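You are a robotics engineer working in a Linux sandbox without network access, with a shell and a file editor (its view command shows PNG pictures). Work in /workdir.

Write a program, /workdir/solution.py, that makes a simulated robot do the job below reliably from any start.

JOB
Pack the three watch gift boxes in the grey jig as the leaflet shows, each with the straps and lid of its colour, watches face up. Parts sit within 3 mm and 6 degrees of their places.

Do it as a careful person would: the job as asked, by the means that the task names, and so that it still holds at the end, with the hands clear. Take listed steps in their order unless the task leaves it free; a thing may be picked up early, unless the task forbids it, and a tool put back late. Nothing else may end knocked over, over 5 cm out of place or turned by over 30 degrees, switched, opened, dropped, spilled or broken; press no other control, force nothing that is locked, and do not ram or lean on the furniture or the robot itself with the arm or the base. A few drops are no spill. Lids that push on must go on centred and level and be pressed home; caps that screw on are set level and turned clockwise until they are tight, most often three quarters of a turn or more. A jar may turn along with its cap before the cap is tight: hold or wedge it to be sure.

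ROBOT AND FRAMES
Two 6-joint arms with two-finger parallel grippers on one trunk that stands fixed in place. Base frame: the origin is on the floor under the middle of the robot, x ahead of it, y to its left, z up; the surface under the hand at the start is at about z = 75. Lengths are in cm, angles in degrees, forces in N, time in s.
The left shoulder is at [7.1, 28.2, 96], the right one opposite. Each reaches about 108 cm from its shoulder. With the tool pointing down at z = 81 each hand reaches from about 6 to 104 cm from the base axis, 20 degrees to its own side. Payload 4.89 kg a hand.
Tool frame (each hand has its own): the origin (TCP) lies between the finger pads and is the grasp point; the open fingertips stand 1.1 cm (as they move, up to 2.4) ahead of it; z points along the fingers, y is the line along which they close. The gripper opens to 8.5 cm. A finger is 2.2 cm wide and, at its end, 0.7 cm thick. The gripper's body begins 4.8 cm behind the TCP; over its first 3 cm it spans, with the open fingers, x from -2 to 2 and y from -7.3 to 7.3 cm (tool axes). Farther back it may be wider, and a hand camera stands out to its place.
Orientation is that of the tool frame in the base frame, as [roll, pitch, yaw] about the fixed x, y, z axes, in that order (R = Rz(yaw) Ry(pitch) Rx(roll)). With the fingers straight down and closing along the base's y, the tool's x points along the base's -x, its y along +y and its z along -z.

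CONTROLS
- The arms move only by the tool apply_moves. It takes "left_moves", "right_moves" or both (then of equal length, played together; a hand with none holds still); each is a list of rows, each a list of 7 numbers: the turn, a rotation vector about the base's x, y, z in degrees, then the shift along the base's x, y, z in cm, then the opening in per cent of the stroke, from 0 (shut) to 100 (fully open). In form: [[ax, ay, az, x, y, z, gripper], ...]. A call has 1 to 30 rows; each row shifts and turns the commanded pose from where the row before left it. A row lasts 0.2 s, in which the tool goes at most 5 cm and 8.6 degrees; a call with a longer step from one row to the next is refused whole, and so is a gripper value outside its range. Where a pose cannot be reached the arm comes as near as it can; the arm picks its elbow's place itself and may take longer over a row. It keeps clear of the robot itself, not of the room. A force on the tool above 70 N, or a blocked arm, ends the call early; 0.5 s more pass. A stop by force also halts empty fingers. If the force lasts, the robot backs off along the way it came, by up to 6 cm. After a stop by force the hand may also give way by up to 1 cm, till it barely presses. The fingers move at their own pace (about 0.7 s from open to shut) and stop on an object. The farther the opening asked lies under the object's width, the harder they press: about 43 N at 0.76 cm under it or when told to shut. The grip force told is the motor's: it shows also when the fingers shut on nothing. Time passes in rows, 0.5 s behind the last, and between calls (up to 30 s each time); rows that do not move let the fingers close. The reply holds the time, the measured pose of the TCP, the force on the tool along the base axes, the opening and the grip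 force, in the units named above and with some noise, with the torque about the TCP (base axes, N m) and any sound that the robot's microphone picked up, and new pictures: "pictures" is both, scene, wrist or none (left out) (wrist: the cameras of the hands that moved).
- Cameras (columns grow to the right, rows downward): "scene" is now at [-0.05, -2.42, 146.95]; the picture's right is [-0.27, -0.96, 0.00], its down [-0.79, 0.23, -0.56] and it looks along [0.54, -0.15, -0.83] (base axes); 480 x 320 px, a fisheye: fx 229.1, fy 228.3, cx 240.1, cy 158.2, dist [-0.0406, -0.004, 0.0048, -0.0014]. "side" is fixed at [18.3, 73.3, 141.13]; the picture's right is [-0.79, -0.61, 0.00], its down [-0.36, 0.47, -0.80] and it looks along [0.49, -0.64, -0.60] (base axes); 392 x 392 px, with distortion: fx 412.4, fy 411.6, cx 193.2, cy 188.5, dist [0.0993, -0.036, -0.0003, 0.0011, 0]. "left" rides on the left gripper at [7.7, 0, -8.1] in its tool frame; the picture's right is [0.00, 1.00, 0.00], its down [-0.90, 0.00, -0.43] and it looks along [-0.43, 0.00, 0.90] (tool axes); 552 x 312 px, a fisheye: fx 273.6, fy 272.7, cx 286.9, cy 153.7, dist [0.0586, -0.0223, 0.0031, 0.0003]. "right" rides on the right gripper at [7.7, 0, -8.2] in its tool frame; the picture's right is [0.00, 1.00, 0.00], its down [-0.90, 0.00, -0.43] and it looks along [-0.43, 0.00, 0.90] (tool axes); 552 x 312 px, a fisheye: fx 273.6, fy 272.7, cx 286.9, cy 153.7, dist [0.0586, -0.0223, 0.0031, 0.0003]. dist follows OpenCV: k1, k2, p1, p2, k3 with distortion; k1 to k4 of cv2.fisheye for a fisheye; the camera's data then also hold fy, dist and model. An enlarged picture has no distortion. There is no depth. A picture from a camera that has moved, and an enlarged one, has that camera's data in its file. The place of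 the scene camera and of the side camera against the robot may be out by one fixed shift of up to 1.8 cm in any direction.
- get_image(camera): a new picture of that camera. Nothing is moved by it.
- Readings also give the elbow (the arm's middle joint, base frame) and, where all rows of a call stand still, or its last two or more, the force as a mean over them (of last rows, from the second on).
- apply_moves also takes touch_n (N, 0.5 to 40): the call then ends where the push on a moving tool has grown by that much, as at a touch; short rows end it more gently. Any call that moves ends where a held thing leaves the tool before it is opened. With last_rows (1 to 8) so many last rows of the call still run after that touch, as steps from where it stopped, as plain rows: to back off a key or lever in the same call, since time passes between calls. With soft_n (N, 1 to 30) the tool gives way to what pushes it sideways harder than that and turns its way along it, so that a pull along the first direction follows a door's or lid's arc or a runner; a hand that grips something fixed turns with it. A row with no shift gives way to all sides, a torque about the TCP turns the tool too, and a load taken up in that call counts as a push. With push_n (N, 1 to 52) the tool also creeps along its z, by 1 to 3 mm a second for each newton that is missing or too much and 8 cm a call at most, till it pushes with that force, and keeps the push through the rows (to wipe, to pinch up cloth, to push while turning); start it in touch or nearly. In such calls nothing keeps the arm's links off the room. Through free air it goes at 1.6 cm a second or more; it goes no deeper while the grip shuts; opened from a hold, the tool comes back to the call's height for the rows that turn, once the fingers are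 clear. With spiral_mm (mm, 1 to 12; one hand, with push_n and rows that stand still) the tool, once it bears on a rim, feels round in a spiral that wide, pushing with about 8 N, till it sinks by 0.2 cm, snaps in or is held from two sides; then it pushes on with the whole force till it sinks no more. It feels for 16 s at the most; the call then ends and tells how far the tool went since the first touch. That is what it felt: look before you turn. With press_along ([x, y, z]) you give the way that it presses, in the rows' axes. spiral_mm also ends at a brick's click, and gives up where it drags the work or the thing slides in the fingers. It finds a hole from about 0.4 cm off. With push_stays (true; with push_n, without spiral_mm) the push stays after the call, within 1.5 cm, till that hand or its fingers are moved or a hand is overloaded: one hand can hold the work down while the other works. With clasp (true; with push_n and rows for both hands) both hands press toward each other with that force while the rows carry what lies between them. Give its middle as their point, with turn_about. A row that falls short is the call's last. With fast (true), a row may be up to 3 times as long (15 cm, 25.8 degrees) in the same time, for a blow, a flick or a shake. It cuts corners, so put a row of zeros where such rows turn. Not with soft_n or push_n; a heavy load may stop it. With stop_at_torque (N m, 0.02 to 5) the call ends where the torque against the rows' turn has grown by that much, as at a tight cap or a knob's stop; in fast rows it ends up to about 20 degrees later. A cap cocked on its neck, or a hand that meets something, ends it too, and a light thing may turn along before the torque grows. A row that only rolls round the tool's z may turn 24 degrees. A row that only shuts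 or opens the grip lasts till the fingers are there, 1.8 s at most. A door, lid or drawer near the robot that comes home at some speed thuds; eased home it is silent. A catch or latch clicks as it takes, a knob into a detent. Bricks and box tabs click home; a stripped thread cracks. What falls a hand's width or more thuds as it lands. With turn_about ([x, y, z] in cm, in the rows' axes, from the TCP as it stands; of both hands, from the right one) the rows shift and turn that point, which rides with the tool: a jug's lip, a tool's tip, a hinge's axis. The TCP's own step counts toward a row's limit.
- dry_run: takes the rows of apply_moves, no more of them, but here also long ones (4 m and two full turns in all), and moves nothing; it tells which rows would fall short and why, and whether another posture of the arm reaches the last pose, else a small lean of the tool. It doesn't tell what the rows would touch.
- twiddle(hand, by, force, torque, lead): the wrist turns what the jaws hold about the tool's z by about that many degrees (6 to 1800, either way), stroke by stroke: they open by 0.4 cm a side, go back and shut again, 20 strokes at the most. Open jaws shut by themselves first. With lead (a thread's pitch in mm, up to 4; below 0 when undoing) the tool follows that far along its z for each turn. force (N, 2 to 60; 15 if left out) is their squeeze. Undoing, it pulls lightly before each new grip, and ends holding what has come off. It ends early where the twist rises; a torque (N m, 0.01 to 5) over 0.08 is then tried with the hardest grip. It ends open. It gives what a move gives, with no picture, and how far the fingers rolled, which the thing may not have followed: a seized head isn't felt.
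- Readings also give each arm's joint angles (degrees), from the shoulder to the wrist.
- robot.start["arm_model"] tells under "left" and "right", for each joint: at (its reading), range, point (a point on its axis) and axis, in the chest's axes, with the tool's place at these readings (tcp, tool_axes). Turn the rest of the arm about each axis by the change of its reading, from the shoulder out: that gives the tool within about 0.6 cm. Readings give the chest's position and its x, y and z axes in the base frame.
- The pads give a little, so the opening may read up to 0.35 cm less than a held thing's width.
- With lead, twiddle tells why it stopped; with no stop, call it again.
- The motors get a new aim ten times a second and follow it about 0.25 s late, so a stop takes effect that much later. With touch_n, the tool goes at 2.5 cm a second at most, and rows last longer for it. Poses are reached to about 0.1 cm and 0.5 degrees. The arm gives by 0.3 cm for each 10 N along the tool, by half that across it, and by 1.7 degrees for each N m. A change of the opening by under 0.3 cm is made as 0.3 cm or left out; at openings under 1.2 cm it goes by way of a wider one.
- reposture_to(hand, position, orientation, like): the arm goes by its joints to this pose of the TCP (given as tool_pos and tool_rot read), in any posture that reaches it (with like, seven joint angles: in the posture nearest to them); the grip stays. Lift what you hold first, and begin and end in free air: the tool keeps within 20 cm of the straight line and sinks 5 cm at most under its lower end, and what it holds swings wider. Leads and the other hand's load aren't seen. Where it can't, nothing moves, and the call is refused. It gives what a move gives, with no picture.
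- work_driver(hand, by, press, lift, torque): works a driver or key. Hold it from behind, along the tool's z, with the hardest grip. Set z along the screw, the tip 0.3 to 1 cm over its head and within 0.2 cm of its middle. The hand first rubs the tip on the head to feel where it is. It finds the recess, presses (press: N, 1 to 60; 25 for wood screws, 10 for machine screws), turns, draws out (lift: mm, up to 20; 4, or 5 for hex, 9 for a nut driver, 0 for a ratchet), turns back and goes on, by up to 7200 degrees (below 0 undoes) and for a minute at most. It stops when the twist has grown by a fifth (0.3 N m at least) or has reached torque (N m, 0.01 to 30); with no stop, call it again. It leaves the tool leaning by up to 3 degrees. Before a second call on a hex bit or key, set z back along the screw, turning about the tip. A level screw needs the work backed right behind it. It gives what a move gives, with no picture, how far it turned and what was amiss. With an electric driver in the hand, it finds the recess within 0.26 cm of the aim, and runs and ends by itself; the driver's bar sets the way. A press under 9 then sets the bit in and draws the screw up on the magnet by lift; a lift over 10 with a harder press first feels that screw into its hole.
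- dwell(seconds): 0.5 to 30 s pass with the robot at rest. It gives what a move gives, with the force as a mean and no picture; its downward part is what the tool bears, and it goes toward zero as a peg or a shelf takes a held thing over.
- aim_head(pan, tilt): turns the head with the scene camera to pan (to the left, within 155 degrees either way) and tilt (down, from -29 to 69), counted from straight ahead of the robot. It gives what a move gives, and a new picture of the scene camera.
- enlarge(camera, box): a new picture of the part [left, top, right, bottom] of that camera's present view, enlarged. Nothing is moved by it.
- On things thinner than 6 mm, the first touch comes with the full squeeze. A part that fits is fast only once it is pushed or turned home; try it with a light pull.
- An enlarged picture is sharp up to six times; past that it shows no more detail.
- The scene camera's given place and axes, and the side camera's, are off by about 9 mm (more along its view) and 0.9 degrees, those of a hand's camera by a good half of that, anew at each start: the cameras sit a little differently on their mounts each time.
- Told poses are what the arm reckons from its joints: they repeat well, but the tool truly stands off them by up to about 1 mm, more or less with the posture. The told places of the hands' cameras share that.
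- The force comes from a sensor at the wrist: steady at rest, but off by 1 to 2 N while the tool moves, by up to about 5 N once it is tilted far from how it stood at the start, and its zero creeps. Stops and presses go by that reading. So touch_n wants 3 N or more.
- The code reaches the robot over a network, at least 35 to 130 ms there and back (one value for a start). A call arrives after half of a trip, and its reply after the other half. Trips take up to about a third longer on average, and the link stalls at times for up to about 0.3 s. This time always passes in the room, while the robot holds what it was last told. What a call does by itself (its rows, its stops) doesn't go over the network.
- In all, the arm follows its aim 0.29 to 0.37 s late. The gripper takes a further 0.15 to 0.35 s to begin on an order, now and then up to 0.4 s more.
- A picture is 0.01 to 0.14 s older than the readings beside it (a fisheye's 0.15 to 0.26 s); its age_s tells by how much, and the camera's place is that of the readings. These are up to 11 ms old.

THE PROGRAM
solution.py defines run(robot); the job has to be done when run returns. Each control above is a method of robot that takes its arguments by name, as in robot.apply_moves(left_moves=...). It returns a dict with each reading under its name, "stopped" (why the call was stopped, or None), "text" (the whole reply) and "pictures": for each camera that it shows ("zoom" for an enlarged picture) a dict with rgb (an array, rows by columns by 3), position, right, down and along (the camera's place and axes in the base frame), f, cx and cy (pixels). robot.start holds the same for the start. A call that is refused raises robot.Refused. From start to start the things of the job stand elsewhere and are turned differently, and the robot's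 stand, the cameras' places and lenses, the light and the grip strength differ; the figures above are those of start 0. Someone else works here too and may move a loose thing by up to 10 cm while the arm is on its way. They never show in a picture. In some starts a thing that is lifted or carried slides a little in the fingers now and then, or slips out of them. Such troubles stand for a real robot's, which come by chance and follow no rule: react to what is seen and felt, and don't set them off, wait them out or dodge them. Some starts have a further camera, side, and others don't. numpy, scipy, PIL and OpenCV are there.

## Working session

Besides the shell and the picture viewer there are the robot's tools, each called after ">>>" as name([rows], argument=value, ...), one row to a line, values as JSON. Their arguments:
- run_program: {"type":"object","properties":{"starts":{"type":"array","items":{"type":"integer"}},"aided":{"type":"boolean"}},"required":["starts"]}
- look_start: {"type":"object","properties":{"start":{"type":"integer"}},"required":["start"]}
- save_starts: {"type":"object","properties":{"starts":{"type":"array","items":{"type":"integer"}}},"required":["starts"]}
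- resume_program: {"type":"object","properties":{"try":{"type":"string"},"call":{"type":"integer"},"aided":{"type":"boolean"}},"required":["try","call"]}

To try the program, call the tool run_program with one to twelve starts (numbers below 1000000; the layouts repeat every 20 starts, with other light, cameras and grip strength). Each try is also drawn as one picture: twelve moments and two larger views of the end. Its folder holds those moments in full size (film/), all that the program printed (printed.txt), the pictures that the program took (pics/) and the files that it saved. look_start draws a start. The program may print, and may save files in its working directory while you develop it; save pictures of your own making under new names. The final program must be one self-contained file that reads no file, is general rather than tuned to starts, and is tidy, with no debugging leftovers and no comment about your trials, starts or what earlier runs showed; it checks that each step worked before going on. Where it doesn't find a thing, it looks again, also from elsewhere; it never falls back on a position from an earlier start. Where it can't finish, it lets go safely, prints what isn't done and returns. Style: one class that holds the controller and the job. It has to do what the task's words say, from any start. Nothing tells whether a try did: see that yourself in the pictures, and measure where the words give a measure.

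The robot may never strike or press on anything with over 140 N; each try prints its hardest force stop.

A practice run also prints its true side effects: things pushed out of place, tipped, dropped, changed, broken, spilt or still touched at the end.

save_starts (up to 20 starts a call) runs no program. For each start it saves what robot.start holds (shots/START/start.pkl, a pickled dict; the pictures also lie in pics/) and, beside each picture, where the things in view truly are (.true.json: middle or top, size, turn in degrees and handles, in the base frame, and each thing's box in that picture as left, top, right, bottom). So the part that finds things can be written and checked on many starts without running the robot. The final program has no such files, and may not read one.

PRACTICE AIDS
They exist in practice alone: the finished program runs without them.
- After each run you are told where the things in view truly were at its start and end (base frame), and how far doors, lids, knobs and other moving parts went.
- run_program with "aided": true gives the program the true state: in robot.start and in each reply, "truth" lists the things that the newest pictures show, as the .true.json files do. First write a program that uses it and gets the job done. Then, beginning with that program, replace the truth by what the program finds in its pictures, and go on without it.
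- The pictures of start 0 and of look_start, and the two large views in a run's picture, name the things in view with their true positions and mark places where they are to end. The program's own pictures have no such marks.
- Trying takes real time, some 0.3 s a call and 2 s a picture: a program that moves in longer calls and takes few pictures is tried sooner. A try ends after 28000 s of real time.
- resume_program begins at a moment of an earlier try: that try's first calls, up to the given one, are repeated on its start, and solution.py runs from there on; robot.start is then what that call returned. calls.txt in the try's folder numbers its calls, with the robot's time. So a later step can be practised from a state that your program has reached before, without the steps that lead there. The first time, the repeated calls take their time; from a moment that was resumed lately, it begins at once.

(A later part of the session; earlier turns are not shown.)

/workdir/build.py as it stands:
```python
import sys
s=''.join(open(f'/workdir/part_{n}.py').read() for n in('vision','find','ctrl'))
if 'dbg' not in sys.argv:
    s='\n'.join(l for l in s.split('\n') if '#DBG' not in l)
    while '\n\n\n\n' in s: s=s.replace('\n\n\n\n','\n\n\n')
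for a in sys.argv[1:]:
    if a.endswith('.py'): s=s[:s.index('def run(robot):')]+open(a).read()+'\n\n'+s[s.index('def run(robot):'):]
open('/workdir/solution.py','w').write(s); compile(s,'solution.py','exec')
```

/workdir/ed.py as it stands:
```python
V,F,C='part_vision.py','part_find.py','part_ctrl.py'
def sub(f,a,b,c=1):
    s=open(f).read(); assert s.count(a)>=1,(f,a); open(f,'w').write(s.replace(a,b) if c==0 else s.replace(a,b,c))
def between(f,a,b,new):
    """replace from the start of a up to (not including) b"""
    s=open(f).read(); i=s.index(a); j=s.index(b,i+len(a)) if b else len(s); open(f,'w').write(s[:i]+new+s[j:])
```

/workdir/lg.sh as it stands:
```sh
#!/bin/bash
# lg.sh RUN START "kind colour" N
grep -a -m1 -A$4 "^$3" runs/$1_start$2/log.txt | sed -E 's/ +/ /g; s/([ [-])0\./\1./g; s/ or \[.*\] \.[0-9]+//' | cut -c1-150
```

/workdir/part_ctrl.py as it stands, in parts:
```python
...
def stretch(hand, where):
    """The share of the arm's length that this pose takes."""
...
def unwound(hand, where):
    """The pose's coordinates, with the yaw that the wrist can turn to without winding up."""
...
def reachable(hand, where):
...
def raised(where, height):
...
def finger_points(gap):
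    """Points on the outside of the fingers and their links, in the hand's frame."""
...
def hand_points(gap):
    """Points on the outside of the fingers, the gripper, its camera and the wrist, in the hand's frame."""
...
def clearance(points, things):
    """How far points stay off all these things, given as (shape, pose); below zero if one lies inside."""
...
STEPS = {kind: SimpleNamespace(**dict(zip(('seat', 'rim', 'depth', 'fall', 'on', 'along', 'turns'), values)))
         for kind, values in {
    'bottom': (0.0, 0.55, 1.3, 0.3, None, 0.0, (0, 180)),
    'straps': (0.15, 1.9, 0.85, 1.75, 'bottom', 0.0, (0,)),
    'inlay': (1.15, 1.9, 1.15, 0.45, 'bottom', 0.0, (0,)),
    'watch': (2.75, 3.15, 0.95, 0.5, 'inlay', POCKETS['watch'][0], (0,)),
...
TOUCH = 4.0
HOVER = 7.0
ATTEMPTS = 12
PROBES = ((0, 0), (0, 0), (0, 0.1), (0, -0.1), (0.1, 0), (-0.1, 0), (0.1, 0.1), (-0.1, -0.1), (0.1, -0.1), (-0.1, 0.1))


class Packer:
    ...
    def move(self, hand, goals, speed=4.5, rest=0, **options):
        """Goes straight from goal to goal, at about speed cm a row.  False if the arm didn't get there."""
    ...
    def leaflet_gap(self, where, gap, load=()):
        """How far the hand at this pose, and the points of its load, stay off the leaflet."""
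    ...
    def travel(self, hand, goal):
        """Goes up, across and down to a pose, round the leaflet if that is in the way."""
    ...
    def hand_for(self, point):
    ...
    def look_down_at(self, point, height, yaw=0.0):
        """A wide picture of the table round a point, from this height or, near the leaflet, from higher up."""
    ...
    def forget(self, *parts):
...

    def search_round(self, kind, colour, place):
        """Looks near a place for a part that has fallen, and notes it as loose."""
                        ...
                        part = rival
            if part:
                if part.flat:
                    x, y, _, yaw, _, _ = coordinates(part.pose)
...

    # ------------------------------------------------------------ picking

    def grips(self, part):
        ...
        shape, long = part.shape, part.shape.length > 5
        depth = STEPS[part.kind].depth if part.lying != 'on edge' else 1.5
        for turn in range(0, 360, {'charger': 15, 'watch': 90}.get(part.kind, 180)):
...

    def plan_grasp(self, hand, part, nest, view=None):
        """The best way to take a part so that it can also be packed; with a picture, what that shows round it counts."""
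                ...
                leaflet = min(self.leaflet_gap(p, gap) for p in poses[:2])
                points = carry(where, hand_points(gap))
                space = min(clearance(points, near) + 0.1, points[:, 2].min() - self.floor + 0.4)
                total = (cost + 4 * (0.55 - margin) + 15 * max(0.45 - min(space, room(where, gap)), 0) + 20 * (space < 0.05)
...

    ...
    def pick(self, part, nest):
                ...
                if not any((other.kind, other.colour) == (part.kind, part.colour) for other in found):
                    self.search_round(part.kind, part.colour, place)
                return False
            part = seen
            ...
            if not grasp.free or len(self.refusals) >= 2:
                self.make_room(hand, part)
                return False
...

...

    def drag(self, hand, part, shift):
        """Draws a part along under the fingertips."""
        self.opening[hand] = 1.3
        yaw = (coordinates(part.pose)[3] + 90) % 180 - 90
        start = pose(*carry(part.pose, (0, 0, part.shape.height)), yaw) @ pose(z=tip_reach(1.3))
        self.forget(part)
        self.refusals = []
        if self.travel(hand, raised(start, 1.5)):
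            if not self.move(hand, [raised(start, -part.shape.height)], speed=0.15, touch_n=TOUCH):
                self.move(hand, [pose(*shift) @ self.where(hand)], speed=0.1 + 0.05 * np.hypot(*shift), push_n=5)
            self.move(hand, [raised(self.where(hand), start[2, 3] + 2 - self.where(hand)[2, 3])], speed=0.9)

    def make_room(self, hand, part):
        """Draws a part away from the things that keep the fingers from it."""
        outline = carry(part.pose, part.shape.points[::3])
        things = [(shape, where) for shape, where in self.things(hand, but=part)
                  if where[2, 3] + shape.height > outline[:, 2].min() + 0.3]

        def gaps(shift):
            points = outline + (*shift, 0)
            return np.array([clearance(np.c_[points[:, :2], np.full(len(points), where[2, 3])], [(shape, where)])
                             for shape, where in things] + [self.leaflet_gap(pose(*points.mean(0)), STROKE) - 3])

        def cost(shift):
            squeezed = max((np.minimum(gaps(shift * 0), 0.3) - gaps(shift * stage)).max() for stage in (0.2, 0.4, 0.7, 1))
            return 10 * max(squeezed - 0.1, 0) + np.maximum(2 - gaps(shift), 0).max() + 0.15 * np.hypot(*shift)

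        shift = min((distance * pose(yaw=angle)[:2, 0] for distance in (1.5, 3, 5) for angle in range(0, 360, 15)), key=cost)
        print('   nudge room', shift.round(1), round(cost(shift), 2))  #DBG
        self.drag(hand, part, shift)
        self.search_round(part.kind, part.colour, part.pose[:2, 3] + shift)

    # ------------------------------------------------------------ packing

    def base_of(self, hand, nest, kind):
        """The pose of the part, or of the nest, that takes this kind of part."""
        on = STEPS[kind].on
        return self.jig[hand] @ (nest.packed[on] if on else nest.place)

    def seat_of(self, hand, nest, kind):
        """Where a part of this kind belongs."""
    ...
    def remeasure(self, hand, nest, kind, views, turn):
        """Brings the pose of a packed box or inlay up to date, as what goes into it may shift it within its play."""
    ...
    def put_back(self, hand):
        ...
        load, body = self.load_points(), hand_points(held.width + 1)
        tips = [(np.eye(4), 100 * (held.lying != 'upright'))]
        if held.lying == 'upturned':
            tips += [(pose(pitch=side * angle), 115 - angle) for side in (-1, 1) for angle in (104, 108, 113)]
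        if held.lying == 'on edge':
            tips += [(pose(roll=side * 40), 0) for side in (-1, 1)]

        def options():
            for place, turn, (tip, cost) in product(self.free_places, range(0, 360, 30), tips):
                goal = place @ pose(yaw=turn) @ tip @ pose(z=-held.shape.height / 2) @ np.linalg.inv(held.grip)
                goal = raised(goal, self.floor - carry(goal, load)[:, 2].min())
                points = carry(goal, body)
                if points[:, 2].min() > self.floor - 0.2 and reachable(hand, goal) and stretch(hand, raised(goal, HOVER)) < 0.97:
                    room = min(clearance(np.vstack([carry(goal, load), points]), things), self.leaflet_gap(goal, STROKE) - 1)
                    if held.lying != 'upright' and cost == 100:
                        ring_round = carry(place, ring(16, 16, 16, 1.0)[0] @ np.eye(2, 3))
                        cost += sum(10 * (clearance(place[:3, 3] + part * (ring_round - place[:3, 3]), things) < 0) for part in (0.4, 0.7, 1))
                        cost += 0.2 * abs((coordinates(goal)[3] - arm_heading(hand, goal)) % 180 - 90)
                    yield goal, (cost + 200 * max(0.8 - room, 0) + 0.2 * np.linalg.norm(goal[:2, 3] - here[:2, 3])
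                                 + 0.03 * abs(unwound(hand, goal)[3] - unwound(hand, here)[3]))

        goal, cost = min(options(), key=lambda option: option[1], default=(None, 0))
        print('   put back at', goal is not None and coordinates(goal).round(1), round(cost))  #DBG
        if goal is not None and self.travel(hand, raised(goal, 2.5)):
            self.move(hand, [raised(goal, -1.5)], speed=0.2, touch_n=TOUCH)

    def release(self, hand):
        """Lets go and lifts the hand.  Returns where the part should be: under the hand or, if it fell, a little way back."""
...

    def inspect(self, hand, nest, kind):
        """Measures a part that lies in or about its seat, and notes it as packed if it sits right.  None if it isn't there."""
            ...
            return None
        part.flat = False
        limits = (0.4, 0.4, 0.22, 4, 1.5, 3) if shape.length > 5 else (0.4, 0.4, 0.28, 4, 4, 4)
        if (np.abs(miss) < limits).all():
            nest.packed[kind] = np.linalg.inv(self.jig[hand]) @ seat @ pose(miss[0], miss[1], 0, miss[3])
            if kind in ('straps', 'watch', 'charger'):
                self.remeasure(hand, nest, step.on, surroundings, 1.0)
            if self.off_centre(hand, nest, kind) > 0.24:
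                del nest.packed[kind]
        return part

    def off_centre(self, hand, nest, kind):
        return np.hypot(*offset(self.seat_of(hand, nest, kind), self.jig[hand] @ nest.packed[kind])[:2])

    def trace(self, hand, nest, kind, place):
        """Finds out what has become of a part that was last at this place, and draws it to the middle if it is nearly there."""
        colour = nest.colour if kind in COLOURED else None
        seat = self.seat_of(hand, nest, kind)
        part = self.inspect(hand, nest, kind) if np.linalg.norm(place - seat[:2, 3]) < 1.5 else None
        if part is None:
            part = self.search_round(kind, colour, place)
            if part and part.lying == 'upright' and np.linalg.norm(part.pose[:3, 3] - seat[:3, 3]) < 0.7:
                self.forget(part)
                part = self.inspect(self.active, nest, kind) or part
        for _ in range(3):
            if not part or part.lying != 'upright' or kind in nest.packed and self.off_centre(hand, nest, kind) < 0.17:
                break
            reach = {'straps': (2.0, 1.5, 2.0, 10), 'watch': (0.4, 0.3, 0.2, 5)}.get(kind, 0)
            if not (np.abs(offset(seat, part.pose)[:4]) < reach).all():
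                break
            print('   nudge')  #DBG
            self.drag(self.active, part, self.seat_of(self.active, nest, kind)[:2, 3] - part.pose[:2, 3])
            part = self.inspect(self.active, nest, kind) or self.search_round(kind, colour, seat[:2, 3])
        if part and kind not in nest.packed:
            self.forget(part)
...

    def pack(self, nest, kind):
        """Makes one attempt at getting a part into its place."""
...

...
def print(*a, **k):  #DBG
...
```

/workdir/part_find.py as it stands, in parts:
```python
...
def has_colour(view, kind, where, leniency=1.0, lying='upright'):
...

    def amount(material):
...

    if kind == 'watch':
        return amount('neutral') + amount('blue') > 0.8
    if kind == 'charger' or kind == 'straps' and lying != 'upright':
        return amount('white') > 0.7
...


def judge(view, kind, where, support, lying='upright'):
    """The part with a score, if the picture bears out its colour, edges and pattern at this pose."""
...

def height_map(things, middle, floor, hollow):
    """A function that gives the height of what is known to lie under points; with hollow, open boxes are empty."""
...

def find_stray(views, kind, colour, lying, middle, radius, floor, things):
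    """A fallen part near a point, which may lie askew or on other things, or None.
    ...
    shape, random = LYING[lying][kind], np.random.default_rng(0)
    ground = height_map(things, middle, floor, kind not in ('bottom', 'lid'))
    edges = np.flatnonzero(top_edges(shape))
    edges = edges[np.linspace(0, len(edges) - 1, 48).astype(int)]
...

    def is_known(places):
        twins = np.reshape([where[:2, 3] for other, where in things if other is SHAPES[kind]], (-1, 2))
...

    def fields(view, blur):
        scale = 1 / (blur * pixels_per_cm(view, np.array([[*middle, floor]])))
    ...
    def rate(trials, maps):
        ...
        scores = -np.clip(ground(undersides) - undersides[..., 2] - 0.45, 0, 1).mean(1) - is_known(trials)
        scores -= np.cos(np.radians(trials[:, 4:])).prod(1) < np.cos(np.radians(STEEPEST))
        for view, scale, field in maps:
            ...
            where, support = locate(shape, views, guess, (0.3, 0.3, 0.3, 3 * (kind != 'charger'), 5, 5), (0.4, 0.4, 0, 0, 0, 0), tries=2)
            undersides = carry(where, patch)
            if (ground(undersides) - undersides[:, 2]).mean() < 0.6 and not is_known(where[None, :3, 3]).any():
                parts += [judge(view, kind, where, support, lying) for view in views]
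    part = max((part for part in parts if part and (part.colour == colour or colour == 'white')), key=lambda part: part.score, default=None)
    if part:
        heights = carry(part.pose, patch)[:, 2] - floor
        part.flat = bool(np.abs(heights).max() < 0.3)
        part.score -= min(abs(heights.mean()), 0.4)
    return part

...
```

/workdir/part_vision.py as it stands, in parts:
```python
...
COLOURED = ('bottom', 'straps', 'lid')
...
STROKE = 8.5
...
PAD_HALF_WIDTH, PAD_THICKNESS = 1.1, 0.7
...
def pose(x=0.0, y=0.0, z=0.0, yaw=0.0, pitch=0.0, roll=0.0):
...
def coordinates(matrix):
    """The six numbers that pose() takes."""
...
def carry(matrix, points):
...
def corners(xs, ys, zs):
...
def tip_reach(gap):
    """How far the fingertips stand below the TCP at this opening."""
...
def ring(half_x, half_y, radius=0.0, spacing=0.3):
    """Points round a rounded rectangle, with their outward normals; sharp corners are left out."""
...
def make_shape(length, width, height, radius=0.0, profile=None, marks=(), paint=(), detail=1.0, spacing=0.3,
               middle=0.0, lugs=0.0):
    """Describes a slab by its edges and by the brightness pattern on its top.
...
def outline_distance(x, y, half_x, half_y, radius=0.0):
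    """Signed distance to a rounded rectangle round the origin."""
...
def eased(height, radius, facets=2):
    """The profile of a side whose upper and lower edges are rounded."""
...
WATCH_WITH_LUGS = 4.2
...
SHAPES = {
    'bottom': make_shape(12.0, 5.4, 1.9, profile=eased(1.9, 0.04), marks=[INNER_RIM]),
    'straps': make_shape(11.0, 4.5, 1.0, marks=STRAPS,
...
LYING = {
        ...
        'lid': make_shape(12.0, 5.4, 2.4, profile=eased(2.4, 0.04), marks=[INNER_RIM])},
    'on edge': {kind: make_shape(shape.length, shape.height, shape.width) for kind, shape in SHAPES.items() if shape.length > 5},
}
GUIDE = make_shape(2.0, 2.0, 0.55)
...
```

```bash
cd /workdir && cat > dr.py <<'EOF'
"""dr.py RUN: one line per step of a drop run: number of attempts and notable events"""
import re,sys,glob
for d in sorted(glob.glob(f'runs/{sys.argv[1]}*')):
    steps={}; cur=None
    for l in open(d+'/log.txt').read().splitlines():
        m=re.search(r'(bottom|straps|inlay|watch|charger|lid) (\w+) ([\d.]+)$',l)
        if m and not 'recheck' in l: cur=steps.setdefault(m[1][:3]+' '+m[2],[]); cur.append('|'); continue
        if cur is None: continue
        for pat,t in (('DROP','D'),('left the tool','SLIP'),('STOP(?!.*left the tool)','STOP'),('SHORT','SHORT'),('refused','ref'),('moved','mov'),('not there','gone'),('put back','back'),('nudge room','room'),('nudge$','drag'),('tipped','tipped'),(r'stray upright \(.*True\)','flat'),(r'stray upright \(.*False\)','askew'),(r'stray upturned \(','upt'),(r'stray on edge \(','edge'),('stray upright None','-'),(r'down \[','d')):
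            if re.search(pat,l): cur.append(t)
    print('==',d[5:],l[-40:]); print('   '+'; '.join(k+' '+' '.join(v)[2:150] for k,v in steps.items() if v!=['|','d']))
EOF
python3 dr.py 023
```

```text
== 023_start306 Not done: the lid of the pink box
   bot black D askew | d; bot pink D askew | d; str black D drag drag drag | mov mov ref | | ref room SHORT askew | d drag; str pink SLIP flat | d; inl black D askew | d; inl pink D askew | d; inl blue D askew | d; wat black D askew | d; cha pink D askew | d; lid black D - - - - upt | room - upt | mov mov mov mov | mov mov ref | ref room - - - - - |; lid pink gone - - - - - |; lid blue D askew | d
== 023_start309 All three boxes are packed.
   bot black D askew | d; bot pink D askew | d; bot blue D askew | d; str black D askew | d; str pink D askew | d; str blue D flat | d; inl black D askew | d; inl pink SLIP flat | d; inl blue D askew | d | d; wat black D askew | d; wat pink SLIP askew | d; wat blue D flat | d; cha black D flat | d; cha pink D flat | SLIP flat | d; lid pink D flat | d
== 023_start310 Not done: the lid of the blue box
   bot black D askew | d; bot pink D askew; bot blue D askew | d; str pink D askew | d; inl black D askew | d; inl pink D askew | d; inl blue D askew | d; wat black D - upt | gone - upt | gone - upt | gone - upt | gone - upt | gone - upt | gone - upt | mov mov mov mov | d; wat pink D askew | d; wat blue mov mov ref mov | gone - upt | mov mov mov mov | mov mov mov mov | mov mov mov mov | mov mov mov mov | mov mov mov mov | mov ref room SHORT - upt | ; cha pink D flat | d; lid pink D askew | d
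== 023_start314 All three boxes are packed.
   str black D askew | d; str pink D askew | d; inl black D askew | d; inl pink D askew | d; wat black D flat | d; cha pink D flat | d; lid blue D askew | d
```

```bash
cd /workdir && ./lg.sh 023 310 "watch black" 30 | cut -c1-130; echo; ./lg.sh 023 306 "lid black" 36 | cut -c1-130
```

```text
watch black 723.8
 [v140] seen left [46.05 -3.65 74.95 15.06] .67 .94 grasp [-. -. .] 4.3 -.3
 [v141] grip 3.29 19.1 [1.0, .8, 1.2] bias .06
 [v142] first [ .02 -. .04 .28 -.46 -. ] .71 18.1
 route [[-10.0, 9.0]]
 DROP stray ('watch', 'black') [53.6 14.5 82.8]
 [v143] [v144] [v145] stray upright None [55.2 14.5]
 stray upturned ([50.8, 15.5, 76.6, 90.1, 1.7, -43.2], .79, .7, False) [55.2 14.5]
watch black 754.0
 [v146] part not there
 [v147] [v148] [v149] stray upright None [50.8 15.5]
 stray upturned ([50.5, 14.9, 78.2, 90.0, .7, -32.8], .77, .7, False) [50.8 15.5]
watch black 791.1
 [v150] part not there
 [v151] [v152] [v153] stray upright None [50.5 14.9]
 stray upturned ([50.7, 15.5, 76.4, -89.8, 1.4, 46.9], .62, .7, False) [50.5 14.9]
watch black 828.1
 [v154] part not there
 [v155] [v156] [v157] stray upright None [50.7 15.5]
 stray upturned ([50.8, 14.7, 78.5, 90.6, -3.9, -52.0], .77, .67, False) [50.7 15.5]
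watch black 864.5
 [v158] part not there
 [v159] [v160] [v161] stray upright None [50.8 14.7]
 stray upturned ([50.9, 14.5, 77.8, -90.2, -.9, 48.7], .77, .67, False) [50.8 14.7]
watch black 898.2
 [v162] part not there
 [v163] [v164] [v165] stray upright None [50.9 14.5]
 stray upturned ([50.9, 13.7, 77.7, 90.2, -.7, -48.8], .77, .69, False) [50.9 14.5]
watch black 931.5
 [v166] part not there
 [v167] [v168] [v169] stray upright None [50.9 13.7]

lid black 1267.1
 [v262] seen left [ 79.29 41.51 74.99 147.6 ] .74 .92 grasp [ . 180. .] 6.5 -.4
 [v263] grip 5.36 10.0 [-1.1, .7, .9] bias .01
 [v264] first [ .02 -.03 .06 -.14 .03 . ] .76 9.6
 route [[9.0, 10.0]]
 DROP stray ('lid', 'black') [77.3 18.4 83.5]
 [v265] [v266] [v267] stray upright None [77.1 16.9]
 stray upturned None [77.1 16.9]
 stray on edge None [77.1 16.9]
 [v268] [v269] [v270] stray upright None [66.1 16.9]
 stray upturned None [66.1 16.9]
 stray on edge None [66.1 16.9]
 [v271] [v272] [v273] stray upright None [88.1 16.9]
 stray upturned None [88.1 16.9]
 stray on edge None [88.1 16.9]
 [v274] [v275] [v276] stray upright None [77.1 3.9]
 stray upturned ([68.3, 3.4, 77.4, -.1, -1.4, -33.3], .48, .7, False) [77.1 3.9]
lid black 1383.5
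 [v277] seen right [ 68.23 3.51 77.28 -.06 -2.06 -34.16] .48 .7 grasp [ -5. . -42.] 6.0 35.3
 nudge room [1.5 . ] 3.62
 [v278] [v279] [v280] stray upright None [69.7 3.5]
 stray upturned ([66.4, -8.0, 79.3, .6, -.9, 5.8], .47, .7, False) [69.7 3.5]
lid black 1433.8
 [v281] seen right [66.13 -7.62 79.33 1.25 -.49 5.97] .47 .7 grasp [ -5. . -42.] 6.5 -8.8
 [v282] moved [-.41 .39 .02 1.54] .38
 [v283] seen right [66.24 -7.59 79.3 .98 -.59 5.53] .47 .7 grasp [ -5. . -42.] 6.5 -8.8
 [v284] moved [-.31 -.15 .03 -.52] .36
 [v285] seen right [66.23 -7.61 79.27 .69 -.23 4.86] .47 .7 grasp [ -5. -. -42.] 6.5 -8.8
 [v286] moved [-.36 .44 .01 1.23] .39
 [v287] seen right [66.23 -7.6 79.24 .36 -.29 3.19] .47 .7 grasp [ -5. -. -42.] 6.5 -8.8
 [v288] moved [.33 .55 .03 5.42] .44
lid black 1465.4
 [v289] seen right [66.34 -7.53 79.22 .09 -.48 3.47] .47 .7 grasp [ -5. -. -42.] 6.5 -8.8
 [v290] moved [-.33 .06 .03 .64] .4
 [v291] seen right [66.31 -7.54 79.23 -.16 .2 .91] .47 .7 grasp [ -5. . -42.] 6.5 -8.8
 [v292] moved [ .31 .16 -.06 1.48] .47
 [v293] seen right [66. -7.46 79.28 -.74 .46 -.61] .47 .7 grasp [ -6. -. -50.] 6.5 -8.8
```

```bash
cd /workdir && export OMP_NUM_THREADS=1 && python3 sv.py 023_start310 143 144 145 146 -p && cp v.png v2.png && python3 sv.py 023_start306 265 266 267 277 -p && python3 -c "
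import cv2,numpy as np
cv2.imwrite('v.png',np.vstack([cv2.imread('v2.png'),cv2.imread('v.png')]))
from rv import *
for nm,n,k in (('023_start310',143,'smartwatch'),('023_start310',146,'smartwatch'),('023_start306',265,'lid')):
    r=Run(nm)
    for t in r.rec[n]['truth'] or []:
        if k in t['name']: print(n,{a:t[a] for a in t if a in('name','centre','size','yaw','tilt','foot_top_z','up')})
"
```

```text
143 {'name': 'finished smartwatch', 'centre': [44.8, 15.2, 75.6], 'size': [3.3, 4.2, 1.1], 'yaw': 11.0, 'tilt': 0, 'foot_top_z': [75.0, 76.1]}
143 {'name': 'finished smartwatch', 'centre': [39.1, 0.0, 75.6], 'size': [3.3, 4.2, 1.1], 'yaw': -151.0, 'tilt': 0, 'foot_top_z': [75.0, 76.1]}
143 {'name': 'finished smartwatch', 'centre': [50.3, 22.3, 77.1], 'size': [3.3, 4.2, 1.1], 'yaw': 86.0, 'tilt': 90, 'foot_top_z': [75.0, 79.2]}
146 {'name': 'finished smartwatch', 'centre': [44.8, 15.2, 75.6], 'size': [3.3, 4.2, 1.1], 'yaw': 11.0, 'tilt': 0, 'foot_top_z': [75.0, 76.1]}
146 {'name': 'finished smartwatch', 'centre': [39.1, 0.0, 75.6], 'size': [3.3, 4.2, 1.1], 'yaw': -151.0, 'tilt': 0, 'foot_top_z': [75.0, 76.1]}
146 {'name': 'finished smartwatch', 'centre': [50.3, 22.3, 77.1], 'size': [3.3, 4.2, 1.1], 'yaw': 86.0, 'tilt': 90, 'foot_top_z': [75.0, 79.2]}
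265 {'name': 'black box lid', 'centre': [77.5, 20.6, 78.6], 'size': [5.4, 12.0, 2.4], 'yaw': -100.0, 'tilt': 0, 'foot_top_z': [77.4, 79.8]}
265 {'name': 'pink box lid', 'centre': [77.5, 20.5, 76.2], 'size': [5.4, 12.0, 2.4], 'yaw': -93.0, 'tilt': 0, 'foot_top_z': [75.0, 77.4]}
```

View /workdir/v.png

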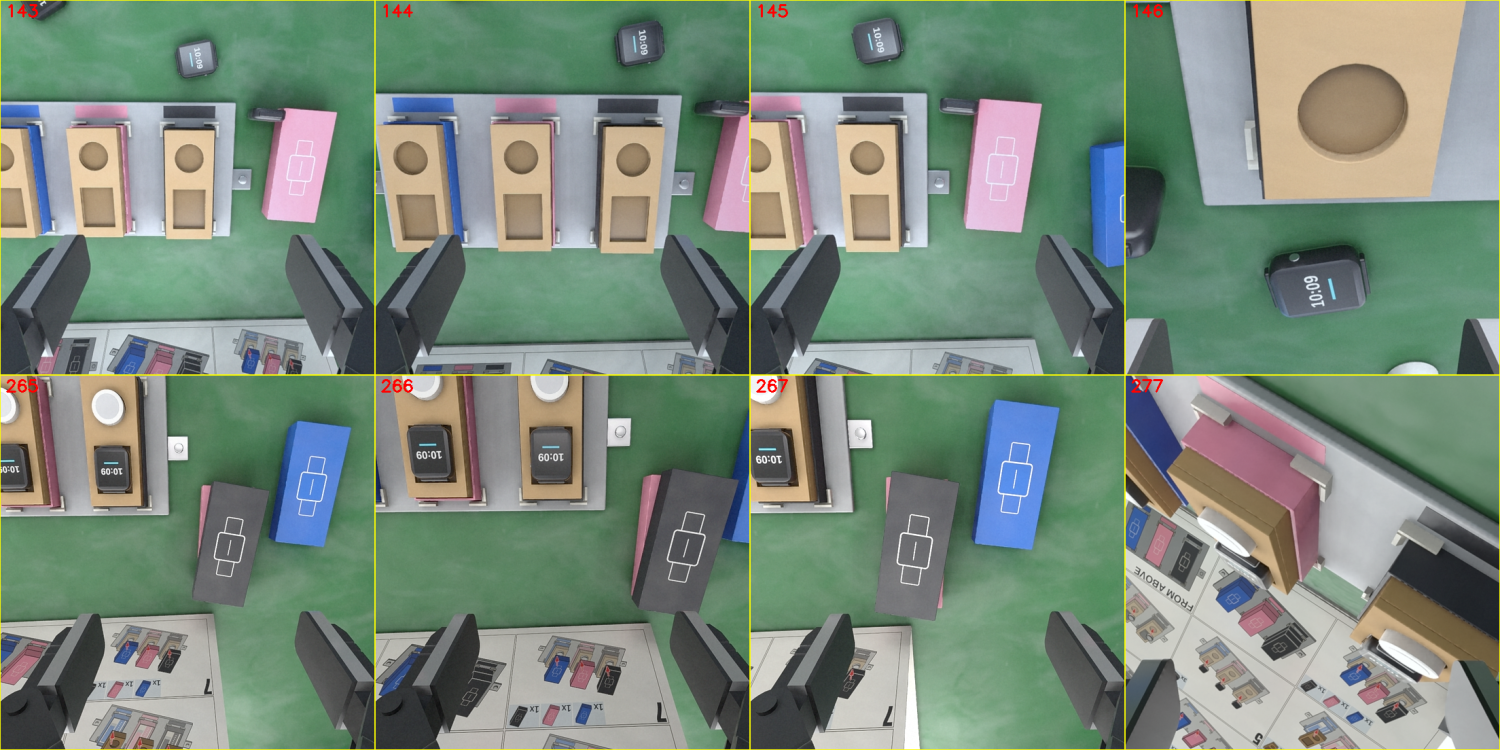

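```bash
cd /workdir && ./lg.sh 023 306 "straps black" 62 | grep -v "level\|route\|base" | cut -c1-125; ./lg.sh 023 310 "bottom pink" 14 | cut -c1-125
```

```text
straps black 306.2
 [v58] seen right [ 49.38 -45.66 74.99 -150.48] .94 .93 grasp [. . .] 5.6 .9
 [v59] grip 4.45 9.3 [.1, -.6, .4] bias .01
 [v60] first [ .06 .01 -.06 -.07 -.65 .01] .89 9.4
 DROP stray ('straps', 'black') [68.2 9.5 81.4]
 inspect [-.82 -.01 .83 -.51 10.09 -.07] .72 .59
 nudge
 inspect [-.94 -. .86 -.45 10.03 .22] .71 .6
 nudge
 inspect [-.72 .03 .83 -.38 10.1 .96] .71 .58
 nudge
 inspect [-.34 .03 .76 -.32 9.72 .31] .67 .57
straps black 372.6
 [v65] seen left [66.54 9.51 76.57 -.49 10.15 .43] .67 .57 grasp [-. -. .] 5.6 3.4
 [v66] moved [-.61 -.02 -.02 .01] .81
 [v67] seen left [66.24 9.52 76.65 -.52 9.97 .34] .67 .57 grasp [ . -. .] 5.6 3.5
 [v68] moved [-.4 -.01 -. .04] .89
 [v69] seen left [65.83 9.49 76.72 -.5 9.94 -.04] .67 .57 grasp [ . -. .] 5.6 3.1
 [v70] grip 5.41 35.6 [-.8, .3, 1.8] bias .0
 refused [ .08 .02 .01 .1 -.24 .12]
 [v71] seen left [65.84 9.57 76.73 -.67 9.94 -.13] .67 .57 grasp [-4. -. -6.] 5.6 5.8
straps black 400.6
 [v72] seen left [65.85 9.56 76.69 -.72 9.93 -.14] .67 .57 grasp [ 1. -. .] 5.6 5.9
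 [v73] seen left [65.83 9.58 76.7 -.66 9.96 -.05] .67 .57 grasp [-4. . -6.] 5.6 6.1
 [v74] seen left [65.89 9.56 76.72 -.69 9.86 .01] .67 .57 grasp [1. . .] 5.6 5.9
 [v75] seen left [65.84 9.56 76.72 -.66 9.92 -.06] .67 .57 grasp [-4. -. -6.] 5.6 5.9
straps black 410.6
 [v76] seen right [65.87 9.6 76.71 -.6 9.99 -.02] .67 .57 grasp [. . .] 5.6 5.6
 [v77] grip 5.44 35.5 [.9, -3.6, .4] bias -.0
 refused [-.02 .09 -.05 -.19 -.19 .06]
 [v78] seen right [65.86 9.6 76.71 -.28 10.01 .02] .67 .57 grasp [-4. -. -6.] 5.6 6.7
 nudge room [. 5.] 3.08
 SHORT right [66.03 14.63 80.33] [66.08, 14.56, 79.72] ce: .1
right_joint angles: [34.0, 56.8, .0, 56.2, 112.5, 90.4, 34.2]
right_elbow: [35.09, -21.5, 119.31]
right joints allow a turn about the tool's z of: [140.0, -210.0]
chest position: [.01, -.01, 95.99]
chest axes: [[1.0, .0, .0], [.0, 1.0, .0], [.0, .0, 1.0]]
head pan, tilt: [1.5, 46.9]
 [v79] [v80] [v81] stray upright ([65.9, 9.8, 76.7, -.0, 9.9, .0], .86, .93, False) [65.9 14.6]
straps black 457.1
 [v82] seen left [65.99 9.81 76.69 -.05 9.75 -.14] .86 .93 grasp [-4. -. -6.] 5.6 5.2
 [v83] grip 4.45 9.8 [.3, .4, 2.8] bias -.0
 [v84] first [ .1 .03 -.03 -.13 -.54 .01] .85 10.0
 [v85] held [ . -. -.01 -. .03 . ] .85 10.0
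 down [ .18 -.02 1.42 -.06 -.06 .05] short 1.46 False [.3, .6, .8] 9.8
 [v87] held [-.02 -. .01 . .06 . ] .92 9.8
 inspect [-.21 -.03 -. -.03 -.19 .13] .92 .9
 nudge
 inspect [-.05 .01 -.01 -.3 -.15 .1 ] .92 .9
 recheck straps black
bottom pink 209.0
 [v38] seen left [ 43.78 55.61 74.95 166.13] .74 .68 grasp [ . 180. .] 6.5 -.6
 [v39] grip 5.36 6.4 [.1, .7, 1.0] bias .02
 [v40] first [-.02 .01 .02 .05 .33 .02] .72 6.8
 route [[-11.0, -.0]]
 DROP stray ('bottom', 'pink') [57. 5. 81.7]
 [v41] [v42] [v43] stray upright ([57.6, 5.0, 75.5, .2, .5, .5], .74, .7, False) [54.5 5. ]
 [v44] level [ .02 -.06 -.03 .25 -.25 .06] .77 free [ .02 -.06 -.03 .25 -.27 .08] .77
 inspect [ .02 -.06 -.03 .25 -.25 .06] .77 .7
 recheck bottom black
 [v45] level [ .03 . -.01 .13 -.06 -.01] .82 free [ .03 . -.01 .13 -.06 -.07] .82
 inspect [ .03 . -.01 .13 -.06 -.01] .82 .69
 recheck bottom pink
 [v46] level [ .04 -.06 -.03 .28 -.27 .07] .79 free [ .04 -.06 -.03 .28 -.31 .08] .79
 inspect [ .04 -.06 -.03 .28 -.27 .07] .79 .7
```

```bash
cd /workdir && export OMP_NUM_THREADS=1 && python3 -c "
from rv import *
r=Run('023_start306')
for n in (61,62,63,64,65,79,87,88,89):
    print(n,[(t['centre'],t['tilt']) for t in r.rec[n]['truth'] or [] if 'black strap' in t['name']], r.rec[n]['t'])
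"; grep -n "" runs/023_start306/calls.txt | awk -F: '{print $2}' | awk '$0 ~ /push|touch/' | head -3; sed -n 150,156p runs/023_start306/calls.txt | cut -c1-200
```

```text
61 [([65.9, 9.5, 77.2], 10)] 341.4
62 [([65.9, 9.5, 77.2], 10)] 351.7
63 [([66.0, 9.5, 77.2], 10)] 361.9
64 [([66.0, 9.5, 77.2], 10)] 372.6
65 [([66.0, 9.5, 77.2], 10)] 383.4
79 [([66.1, 9.8, 77.2], 10)] 452.6
87 [([67.4, 9.6, 77.8], 1)] 483.8
88 [([67.3, 9.6, 76.3], 0)] 489.5
89 [([67.4, 9.5, 76.3], 0)] 500.4
150 297.9 s apply_moves
151 301.2 s apply_moves
152 301.3 s enlarge
153 303.2 s apply_moves
154 304.6 s apply_moves
155 306.2 s apply_moves
156 306.3 s enlarge
```

```bash
cd /workdir && export OMP_NUM_THREADS=1 && grep -a -m2 -A1 "^bottom black" runs/023_start314/log.txt | cut -c1-100; cat > x1.py <<'EOF'
def near_truth(p, xy):
    T = [t for t in p.dbg_truth or [] if np.hypot(*(np.array(t['centre'][:2]) - xy)) < 6]
    return [(t['name'][-12:], t['centre'], t['yaw'], t['tilt']) for t in T]
def test(p):
    for kind in STEPS:
        part = min((q for q in p.loose if q.kind == kind), key=lambda q: q.pose[0, 3])
        hand = p.hand_for(part.pose[:2, 3])
        p.look_down_at(part.pose[:2, 3], 92); print(kind, near_truth(p, part.pose[:2, 3]))
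        p.drag(hand, part, np.array([-2.0, 0]))
        p.look_down_at(part.pose[:2, 3], 92); print('  ->', near_truth(p, part.pose[:2, 3]))
EOF
python3 mkres.py 023_start314 26 x1.py
```

```text
bottom black 119.5
   [v25]   seen left [ 52.6   36.34  74.98 169.27] 0.68 0.69 grasp [  0. 180.   0.] 6.5 -0.7
resume 023_start314 call 64
```

```bash
cd /workdir && export OMP_NUM_THREADS=1 && python3 mkres.py 023_start314 25 x1.py
```

```text
resume 023_start314 call 62
```

>>> resume_program(try="023_start314", call=62, aided=true)

```text
start 314: the program ran to its end; ended at 262 s after 52 calls; force stops 0; side effects: none; picture: runs/024_start314/film.png
truly, at the start (base frame, cm): black box bottom middle [52.7, 36.3, 75.9], turned -101.0 degrees; black strap pack middle [71.8, -43.1, 75.5], turned -168.0 degrees; brown box inlay middle [73.4, -16.5, 76.0], turned -112.0 degrees; finished smartwatch middle [54.0, 14.3, 75.6], turned -88.0 degrees; round white charger middle [78.0, 19.4, 75.5], turned -51.0 degrees; black box lid middle [87.2, 52.3, 76.2], turned -41.0 degrees; pink box bottom middle [55.4, 49.6, 75.9], turned 22.0 degrees; pink strap pack middle [50.1, -14.0, 75.5], turned 122.0 degrees; brown box inlay middle [68.6, -28.1, 76.0], turned -89.0 degrees; finished smartwatch middle [53.8, 6.1, 75.6], turned 54.0 degrees; round white charger middle [46.9, 2.3, 75.5], turned 48.0 degrees; pink box lid middle [73.1, 28.2, 76.2], turned -85.0 degrees; blue box bottom middle [52.5, 24.5, 75.9], turned -36.0 degrees; blue strap pack middle [55.3, -29.9, 75.5], turned -15.0 degrees; brown box inlay middle [58.5, -42.4, 76.0], turned -120.0 degrees; finished smartwatch middle [53.9, -3.6, 75.6], turned -129.0 degrees
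truly, at the end (base frame, cm): black box bottom middle [52.7, 36.3, 75.9], turned -101.0 degrees; black strap pack middle [71.8, -43.1, 75.5], turned -168.0 degrees; brown box inlay middle [73.4, -16.5, 76.0], turned -112.0 degrees; finished smartwatch middle [54.0, 14.3, 75.6], turned -88.0 degrees; round white charger middle [78.0, 19.4, 75.5], turned -51.0 degrees; black box lid middle [87.2, 52.3, 76.2], turned -41.0 degrees; pink box bottom middle [55.4, 49.6, 75.9], turned 22.0 degrees; pink strap pack middle [50.1, -14.0, 75.5], turned 122.0 degrees; brown box inlay middle [68.6, -28.1, 76.0], turned -89.0 degrees; finished smartwatch middle [53.7, 6.1, 75.6], turned 54.0 degrees; round white charger middle [46.9, 2.3, 75.5], turned 48.0 degrees; pink box lid middle [73.1, 28.2, 76.2], turned -85.0 degrees; blue box bottom middle [51.2, 24.9, 75.9], turned -35.0 degrees; blue strap pack middle [55.3, -29.9, 75.5], turned -15.0 degrees; brown box inlay middle [58.4, -42.4, 76.0], turned -120.0 degrees; finished smartwatch middle [53.9, -3.6, 75.6], turned -129.0 degrees
```

```bash
cd /workdir && export OMP_NUM_THREADS=1 && cat > e8.py <<'EOF'
from ed import *
# ---- shapes
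sub(V,"""    'on edge': {kind: make_shape(shape.length, shape.height, shape.width) for kind, shape in SHAPES.items() if shape.length > 5},
""","""    'on edge': {'watch': make_shape(3.8, 1.15, 3.2, 0.42, eased(3.2, 0.42, 4), spacing=0.12),
                **{kind: make_shape(shape.length, shape.height, shape.width) for kind, shape in SHAPES.items() if shape.length > 5}},
    'on end': {'watch': make_shape(3.2, 1.15, 4.0, 0.42, eased(4.0, 0.42, 4), spacing=0.12)},
""")
# ---- finder
sub(F,"""    if kind == 'watch':
        return amount('neutral') + amount('blue') > 0.8
""","""    if kind == 'watch':
        return amount('neutral') + amount('blue') > 0.8 and (lying == 'upright' or amount('black') > 0.6)
""")
between(F,"def height_map(","def find_stray(",'''def height_map(things, middle, floor, hollow=False, grown=0.0):
    """A function that gives the height of what is known to lie under points; with hollow, open boxes are empty."""
    cell, count = 0.1, 500
    steps = (np.arange(count) - count / 2) * cell
    grid = corners(middle[0] + steps, middle[1] + steps, (floor,))
    heights = np.full(len(grid), floor, np.float32)
    for shape, where in things:
        x, y, _ = carry(np.linalg.inv(where), grid).T
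        aside = outline_distance(x - shape.middle, y, shape.length / 2, shape.width / 2, shape.radius)
        inside = (aside < grown) & ~((aside < -0.15 - grown) & (hollow and shape is SHAPES['bottom']))
        heights[inside] = np.maximum(heights[inside], where[2, 3] + shape.height)
    heights = heights.reshape(count, count).T.copy()
    return lambda points: np.maximum(sample(heights, (points[..., :2] - grid[0, :2]) / cell), floor)


def rests(shape, where, ground):
    """Whether a part at this pose is borne on all sides of its middle."""
    underside = carry(where, corners(np.linspace(-0.5, 0.5, 31) * shape.length, np.linspace(-0.5, 0.5, 15) * shape.width, (0,)))
    borne = np.float32(underside[underside[:, 2] < ground(underside) + 0.4, :2])
    centre = carry(where, (0, 0, shape.height / 2))[:2]
    return len(borne) > 2 and cv2.pointPolygonTest(cv2.convexHull(borne), tuple(centre), True) > -0.4


''')
sub(F,"""    ground = height_map(things, middle, floor, kind not in ('bottom', 'lid'))
""","""    ground, footing = (height_map(things, middle, floor, kind not in ('bottom', 'lid'), grown) for grown in (0, 0.3))
""")
between(F,"    def is_known(places):","    def fields(",'''    def is_known(tops):
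        twins = np.reshape([carry(where, (0, 0, other.height)) for other, where in things if other is SHAPES[kind]], (-1, 3))
        return (np.linalg.norm(tops[:, None, :3] - twins, axis=2) < 0.8).any(1)

''')
sub(F,"""        scores -= np.cos(np.radians(trials""","""        scores -= 0.1 * np.clip((undersides[..., 2] - footing(undersides)).min(1) - 0.7, 0, 2)
        scores -= np.cos(np.radians(trials""")
between(F,"            undersides = carry(where, patch)","    if part:\n        heights",'''            undersides = carry(where, patch)
            if (ground(undersides) - undersides[:, 2]).mean() > 0.6 or is_known(carry(where, [(0, 0, shape.height)])).any():
                continue
            borne_out = [part for view in views if (part := judge(view, kind, where, support, lying))
                         and colour in (part.colour, 'white')]
            if lying == 'upright' or len(borne_out) > 1 and support > 0.55 and rests(shape, where, footing):
                parts += borne_out
    part = max(parts, key=lambda part: part.score, default=None)
''')
# ---- search
between(C,"    def search_round(","    # ------------------------------------------------------------ picking",'''    def search_round(self, kind, colour, place, far=True):
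        """Looks for a fallen part at a place and, with far, all round it."""
        self.mishap = True
        found = []
        for middle in place + np.array([(0, 0), (-11, 0), (11, 0), (0, -13), (0, 13)][:5 if far else 1]):
            views = [self.look_down_at(middle + aside, self.floor + height)
                     for aside, height in (((-3, 0), 21), ((3, -6), 17), ((3, 6), 17))]
            for lying, shapes in LYING.items():
                if kind in shapes and (kind == 'charger' or not any(part.lying == 'upright' for part in found)):
                    part = find_stray(views, kind, colour, lying, middle, 10, self.floor, self.things(self.active))
                    print('   stray', lying, part and (coordinates(part.pose).round(1).tolist(), round(part.support, 2), round(part.match, 2), part.flat), middle.round(1))  #DBG
                    found += filter(None, [part])
            if any(part.lying == 'upright' or part.support > 0.75 for part in found):
                break
        part = max(found, key=lambda part: part.score + 0.1 * (part.lying == 'upright'), default=None)
        if part and part.flat:
            x, y, _, yaw, _, _ = coordinates(part.pose)
            part.pose = pose(x, y, self.floor, yaw)
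        return part

    def note_stray(self, part, colour):
        """Lists a part that has gone astray as the first of its kind to be taken."""
        if part:
            part.colour, part.score = colour, part.score + 1
            self.loose.append(part)

''')
sub(C,"""                    self.search_round(part.kind, part.colour, place)
""","""                    self.note_stray(self.search_round(part.kind, part.colour, place), part.colour)
""")
# ---- grips
between(C,"        depth = STEPS[part.kind].depth if","    def plan_grasp(",'''        standing = part.lying in ('on edge', 'on end')
        full_depth = 1.5 if standing else STEPS[part.kind].depth
        for turn in range(0, 360, 180 if long or standing else {'charger': 15, 'watch': 90}[part.kind]):
            width = WATCH_WITH_LUGS if part.kind == 'watch' and turn % 180 else shape.width
            choices = [(shift, lean, depth, 0.8 * abs(shift) + 0.3 * abs(lean) + 6 * (depth < full_depth))
                       for shift, lean, depth in product(range(-4, 5) if long else (0,), range(-24, 25, 6),
                                                         (full_depth, 0.55 * full_depth))]
            if part.lying == 'upturned':
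                choices += [(4 * long, lean, full_depth, -8 - 0.1 * lean) for lean in ((44, 50) if long else (54, 62))]
            for shift, lean, depth, cost in choices:
                lift = PAD_HALF_WIDTH * abs(np.sin(np.radians(lean)))
                local = pose(z=shape.height - depth + lift, yaw=turn) @ pose(shift, pitch=lean) @ pose(z=tip_reach(width))
                yield local, width, cost + 3 * (width != shape.width)

''')
sub(C,"""                points = carry(where, hand_points(gap))
""","""                points = carry(where, np.vstack([hand_points(gap), finger_points(width)]))
""")
sub(C,"self.make_room(hand, part)","self.make_room(hand, part, self.seat_of(hand, nest, part.kind))")
between(C,"    def drag(self","    # ------------------------------------------------------------ packing",'''    def drag(self, hand, part, shift):
        """Draws a part along under the fingertips."""
        self.opening[hand] = SHUT
        yaw = (coordinates(part.pose)[3] + 90) % 180 - 90
        start = pose(*carry(part.pose, (0, 0, part.shape.height)), yaw) @ pose(z=tip_reach(SHUT))
        if self.travel(hand, raised(start, 1.5)):
            if not self.move(hand, [raised(start, -0.5)], speed=0.15, touch_n=TOUCH):
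                self.move(hand, [pose(*shift) @ self.where(hand)], speed=0.1, push_n=5)
            self.move(hand, [raised(start, 2)], speed=0.9)

    def shoves(self, hand, part, seat):
        """The ways to push a part by one of its sides, as (hand's first pose, shift of the part, cost).

        It goes to its seat if it is nearly there, and else away from the things beside it.
        """
        shape, things = part.shape, self.things(hand, but=part)
        ground = height_map(things, part.pose[:2, 3], self.floor, grown=0.15)
        outline = carry(part.pose, shape.points[::3])
        miss = seat[:2, 3] - part.pose[:2, 3]
        homing = part.lying == 'upright' and np.linalg.norm(miss) < 2.5

        def gaps(shift):
            points = outline[:, :2] + shift
            return np.array([clearance(np.c_[points, np.full(len(points), where[2, 3])], [(other, where)])
                             for other, where in things if where[2, 3] + other.height > outline[:, 2].min() + 0.3]
                            + [self.leaflet_gap(pose(*points.mean(0), outline[:, 2].max()), STROKE) - 3])

        for turn in range(0, 360, 15 if part.kind == 'charger' else 90):
            turned = part.pose @ pose(yaw=turn)
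            way = turned[:2, 0] / np.linalg.norm(turned[:2, 0])
            side = carry(turned, corners((-(shape.width if turn % 180 else shape.length) / 2,), (0,), (0, shape.height)))
            behind = side[np.argmin(side[:, :2] @ way), :2] - way * (PAD_HALF_WIDTH + RUN_UP)
            start = pose(*behind, tip_reach(SHUT), (coordinates(turned)[3] + 90) % 180 - 90)
            for distance in (way @ miss,) if homing else (1.5, 3, 5):
                tips = np.vstack([carry(pose(*way * gone) @ start, finger_points(SHUT))
                                  for gone in np.linspace(0, distance + RUN_UP, 8)])
                height = max((ground(tips) - tips[:, 2]).max() + 0.15, side[0, 2] + 0.1)
                if distance < 0.2 or height > side[1, 2] - 0.25 or not reachable(hand, raised(start, height + 3)):
                    continue
                squeezed = max((np.minimum(gaps(0), 0.3) - gaps(way * distance * stage)).max() for stage in (0.2, 0.4, 0.7, 1))
                cost = 10 * max(squeezed - 0.1, 0) + np.maximum(2 - gaps(way * distance), 0).max() + 0.15 * distance
                if self.leaflet_gap(raised(start, height), SHUT) > 1 and (homing or squeezed < 0.5):
                    yield raised(start, height), way * distance, -distance if homing else cost

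    def make_room(self, hand, part, seat):
        """Pushes a part that the fingers can't get round, and finds it again."""
        self.refusals = []
        start, shift, _ = min(self.shoves(hand, part, seat), key=lambda shove: shove[2], default=(None, 0, 0))
        print('   nudge room', np.round(shift, 1), start is not None and coordinates(start).round(1))  #DBG
        self.opening[hand] = SHUT
        if start is not None and self.travel(hand, raised(start, 3)):
            if self.move(hand, [start], speed=0.3, touch_n=TOUCH):
                self.move(hand, [pose(*shift * (1 + RUN_UP / np.linalg.norm(shift))) @ start], speed=0.2, touch_n=2 * TOUCH)
            self.move(hand, [raised(self.where(hand), 3)], speed=0.9)
        self.forget(part)
        self.note_stray(self.search_round(part.kind, part.colour, part.pose[:2, 3] + shift), part.colour)

''')
sub(C,"HOVER = 7.0\n","HOVER = 7.0\nSHUT = 1.3\nRUN_UP = 0.5\n")
# ---- put back
between(C,"        tips = [(np.eye(4), 100","    def release(",'''        tips = [(np.eye(4), 100 * (held.lying != 'upright'))]
        if held.lying == 'upturned':
            tips += [(pose(pitch=side * angle), 3 * (118 - angle)) for side in (-1, 1) for angle in (106, 112, 118)]
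        elif held.lying != 'upright':
            tips += [(pose(roll=side * 40), 0) for side in (-1, 1)]

        def options():
            for place, turn, (tip, cost) in product(self.free_places, range(0, 360, 30), tips):
                goal = place @ pose(yaw=turn) @ tip @ pose(z=-held.shape.height / 2) @ np.linalg.inv(held.grip)
                goal = raised(goal, self.floor - carry(goal, load)[:, 2].min())
                fall = max(self.floor - carry(goal, body)[:, 2].min(), 0)
                goal = raised(goal, fall)
                if fall < 1.5 and reachable(hand, goal) and stretch(hand, raised(goal, HOVER)) < 0.97:
                    room = min(clearance(carry(goal, np.vstack([load, body])), things), self.leaflet_gap(goal, STROKE) - 1)
                    if held.lying != 'upright':
                        around = carry(place, ring(1, 1, 1, 0.1)[0] @ np.eye(2, 3)) - place[:3, 3]
                        cost += sum(8 * (clearance(place[:3, 3] + reach * around, things) < 0) for reach in (4, 7, 10, 14))
                    yield goal, fall, (cost + 10 * fall + 200 * max(0.8 - room, 0) + 0.2 * np.linalg.norm(goal[:2, 3] - here[:2, 3])
                                       + 0.03 * abs(unwound(hand, goal)[3] - unwound(hand, here)[3]))

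        goal, fall, cost = min(options(), key=lambda option: option[2], default=(None, 0, 0))
        print('   put back at', goal is not None and coordinates(goal).round(1), round(fall, 1), round(cost))  #DBG
        if goal is not None and self.travel(hand, raised(goal, 2.5)):
            self.move(hand, [raised(goal, 0 if fall else -1.0)], speed=0.2, touch_n=TOUCH)

''')
# ---- trace
between(C,"    def trace(","    def pack(",'''    def trace(self, hand, nest, kind, place):
        """Finds out what has become of a part that was last at this place."""
        colour = nest.colour if kind in COLOURED else None
        seat = self.seat_of(hand, nest, kind)
        part = self.inspect(hand, nest, kind) if np.linalg.norm(place - seat[:2, 3]) < 1.5 else None
        if part is None or not part.seated:
            stray = self.search_round(kind, colour, place, far=part is None)
            if stray and stray.lying == 'upright' and np.linalg.norm(stray.pose[:3, 3] - seat[:3, 3]) < 0.7:
                part = self.inspect(self.active, nest, kind)
            if stray and (part is None or not part.seated and stray.score > part.score - 0.1):
                return self.note_stray(stray, colour)
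        for _ in range(3):
            if part and part.seated and kind != 'lid' and self.off_centre(self.active, nest, kind) > 0.17:
                print('   nudge')  #DBG
                self.drag(self.active, part, 1.3 * (self.seat_of(self.active, nest, kind) - part.pose)[:2, 3])
                part = self.inspect(self.active, nest, kind)
        if part and not part.seated:
            self.note_stray(part, colour)

''')
between(C,"        part.flat = False\n","    def off_centre",'''        limits = (0.4, 0.4, 0.22, 4, 1.5, 3) if shape.length > 5 else (0.4, 0.4, 0.28, 4, 4, 4)
        part.flat, part.seated = False, (np.abs(miss) < limits).all()
        if part.seated:
            nest.packed[kind] = np.linalg.inv(self.jig[hand]) @ seat @ pose(miss[0], miss[1], 0, miss[3])
            if kind in ('straps', 'watch', 'charger'):
                self.remeasure(hand, nest, step.on, surroundings, 1.0)
        return part

''')
EOF
python3 e8.py && python3 build.py dbg && grep -n "off_centre\|seated" part_ctrl.py | cut -c1-160
```

```text
892:        part.flat, part.seated = False, (np.abs(miss) < limits).all()
893:        if part.seated:
899:    def off_centre(self, hand, nest, kind):
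907:        if part is None or not part.seated:
911:            if stray and (part is None or not part.seated and stray.score > part.score - 0.1):
914:            if part and part.seated and kind != 'lid' and self.off_centre(self.active, nest, kind) > 0.17:
918:        if part and not part.seated:
```

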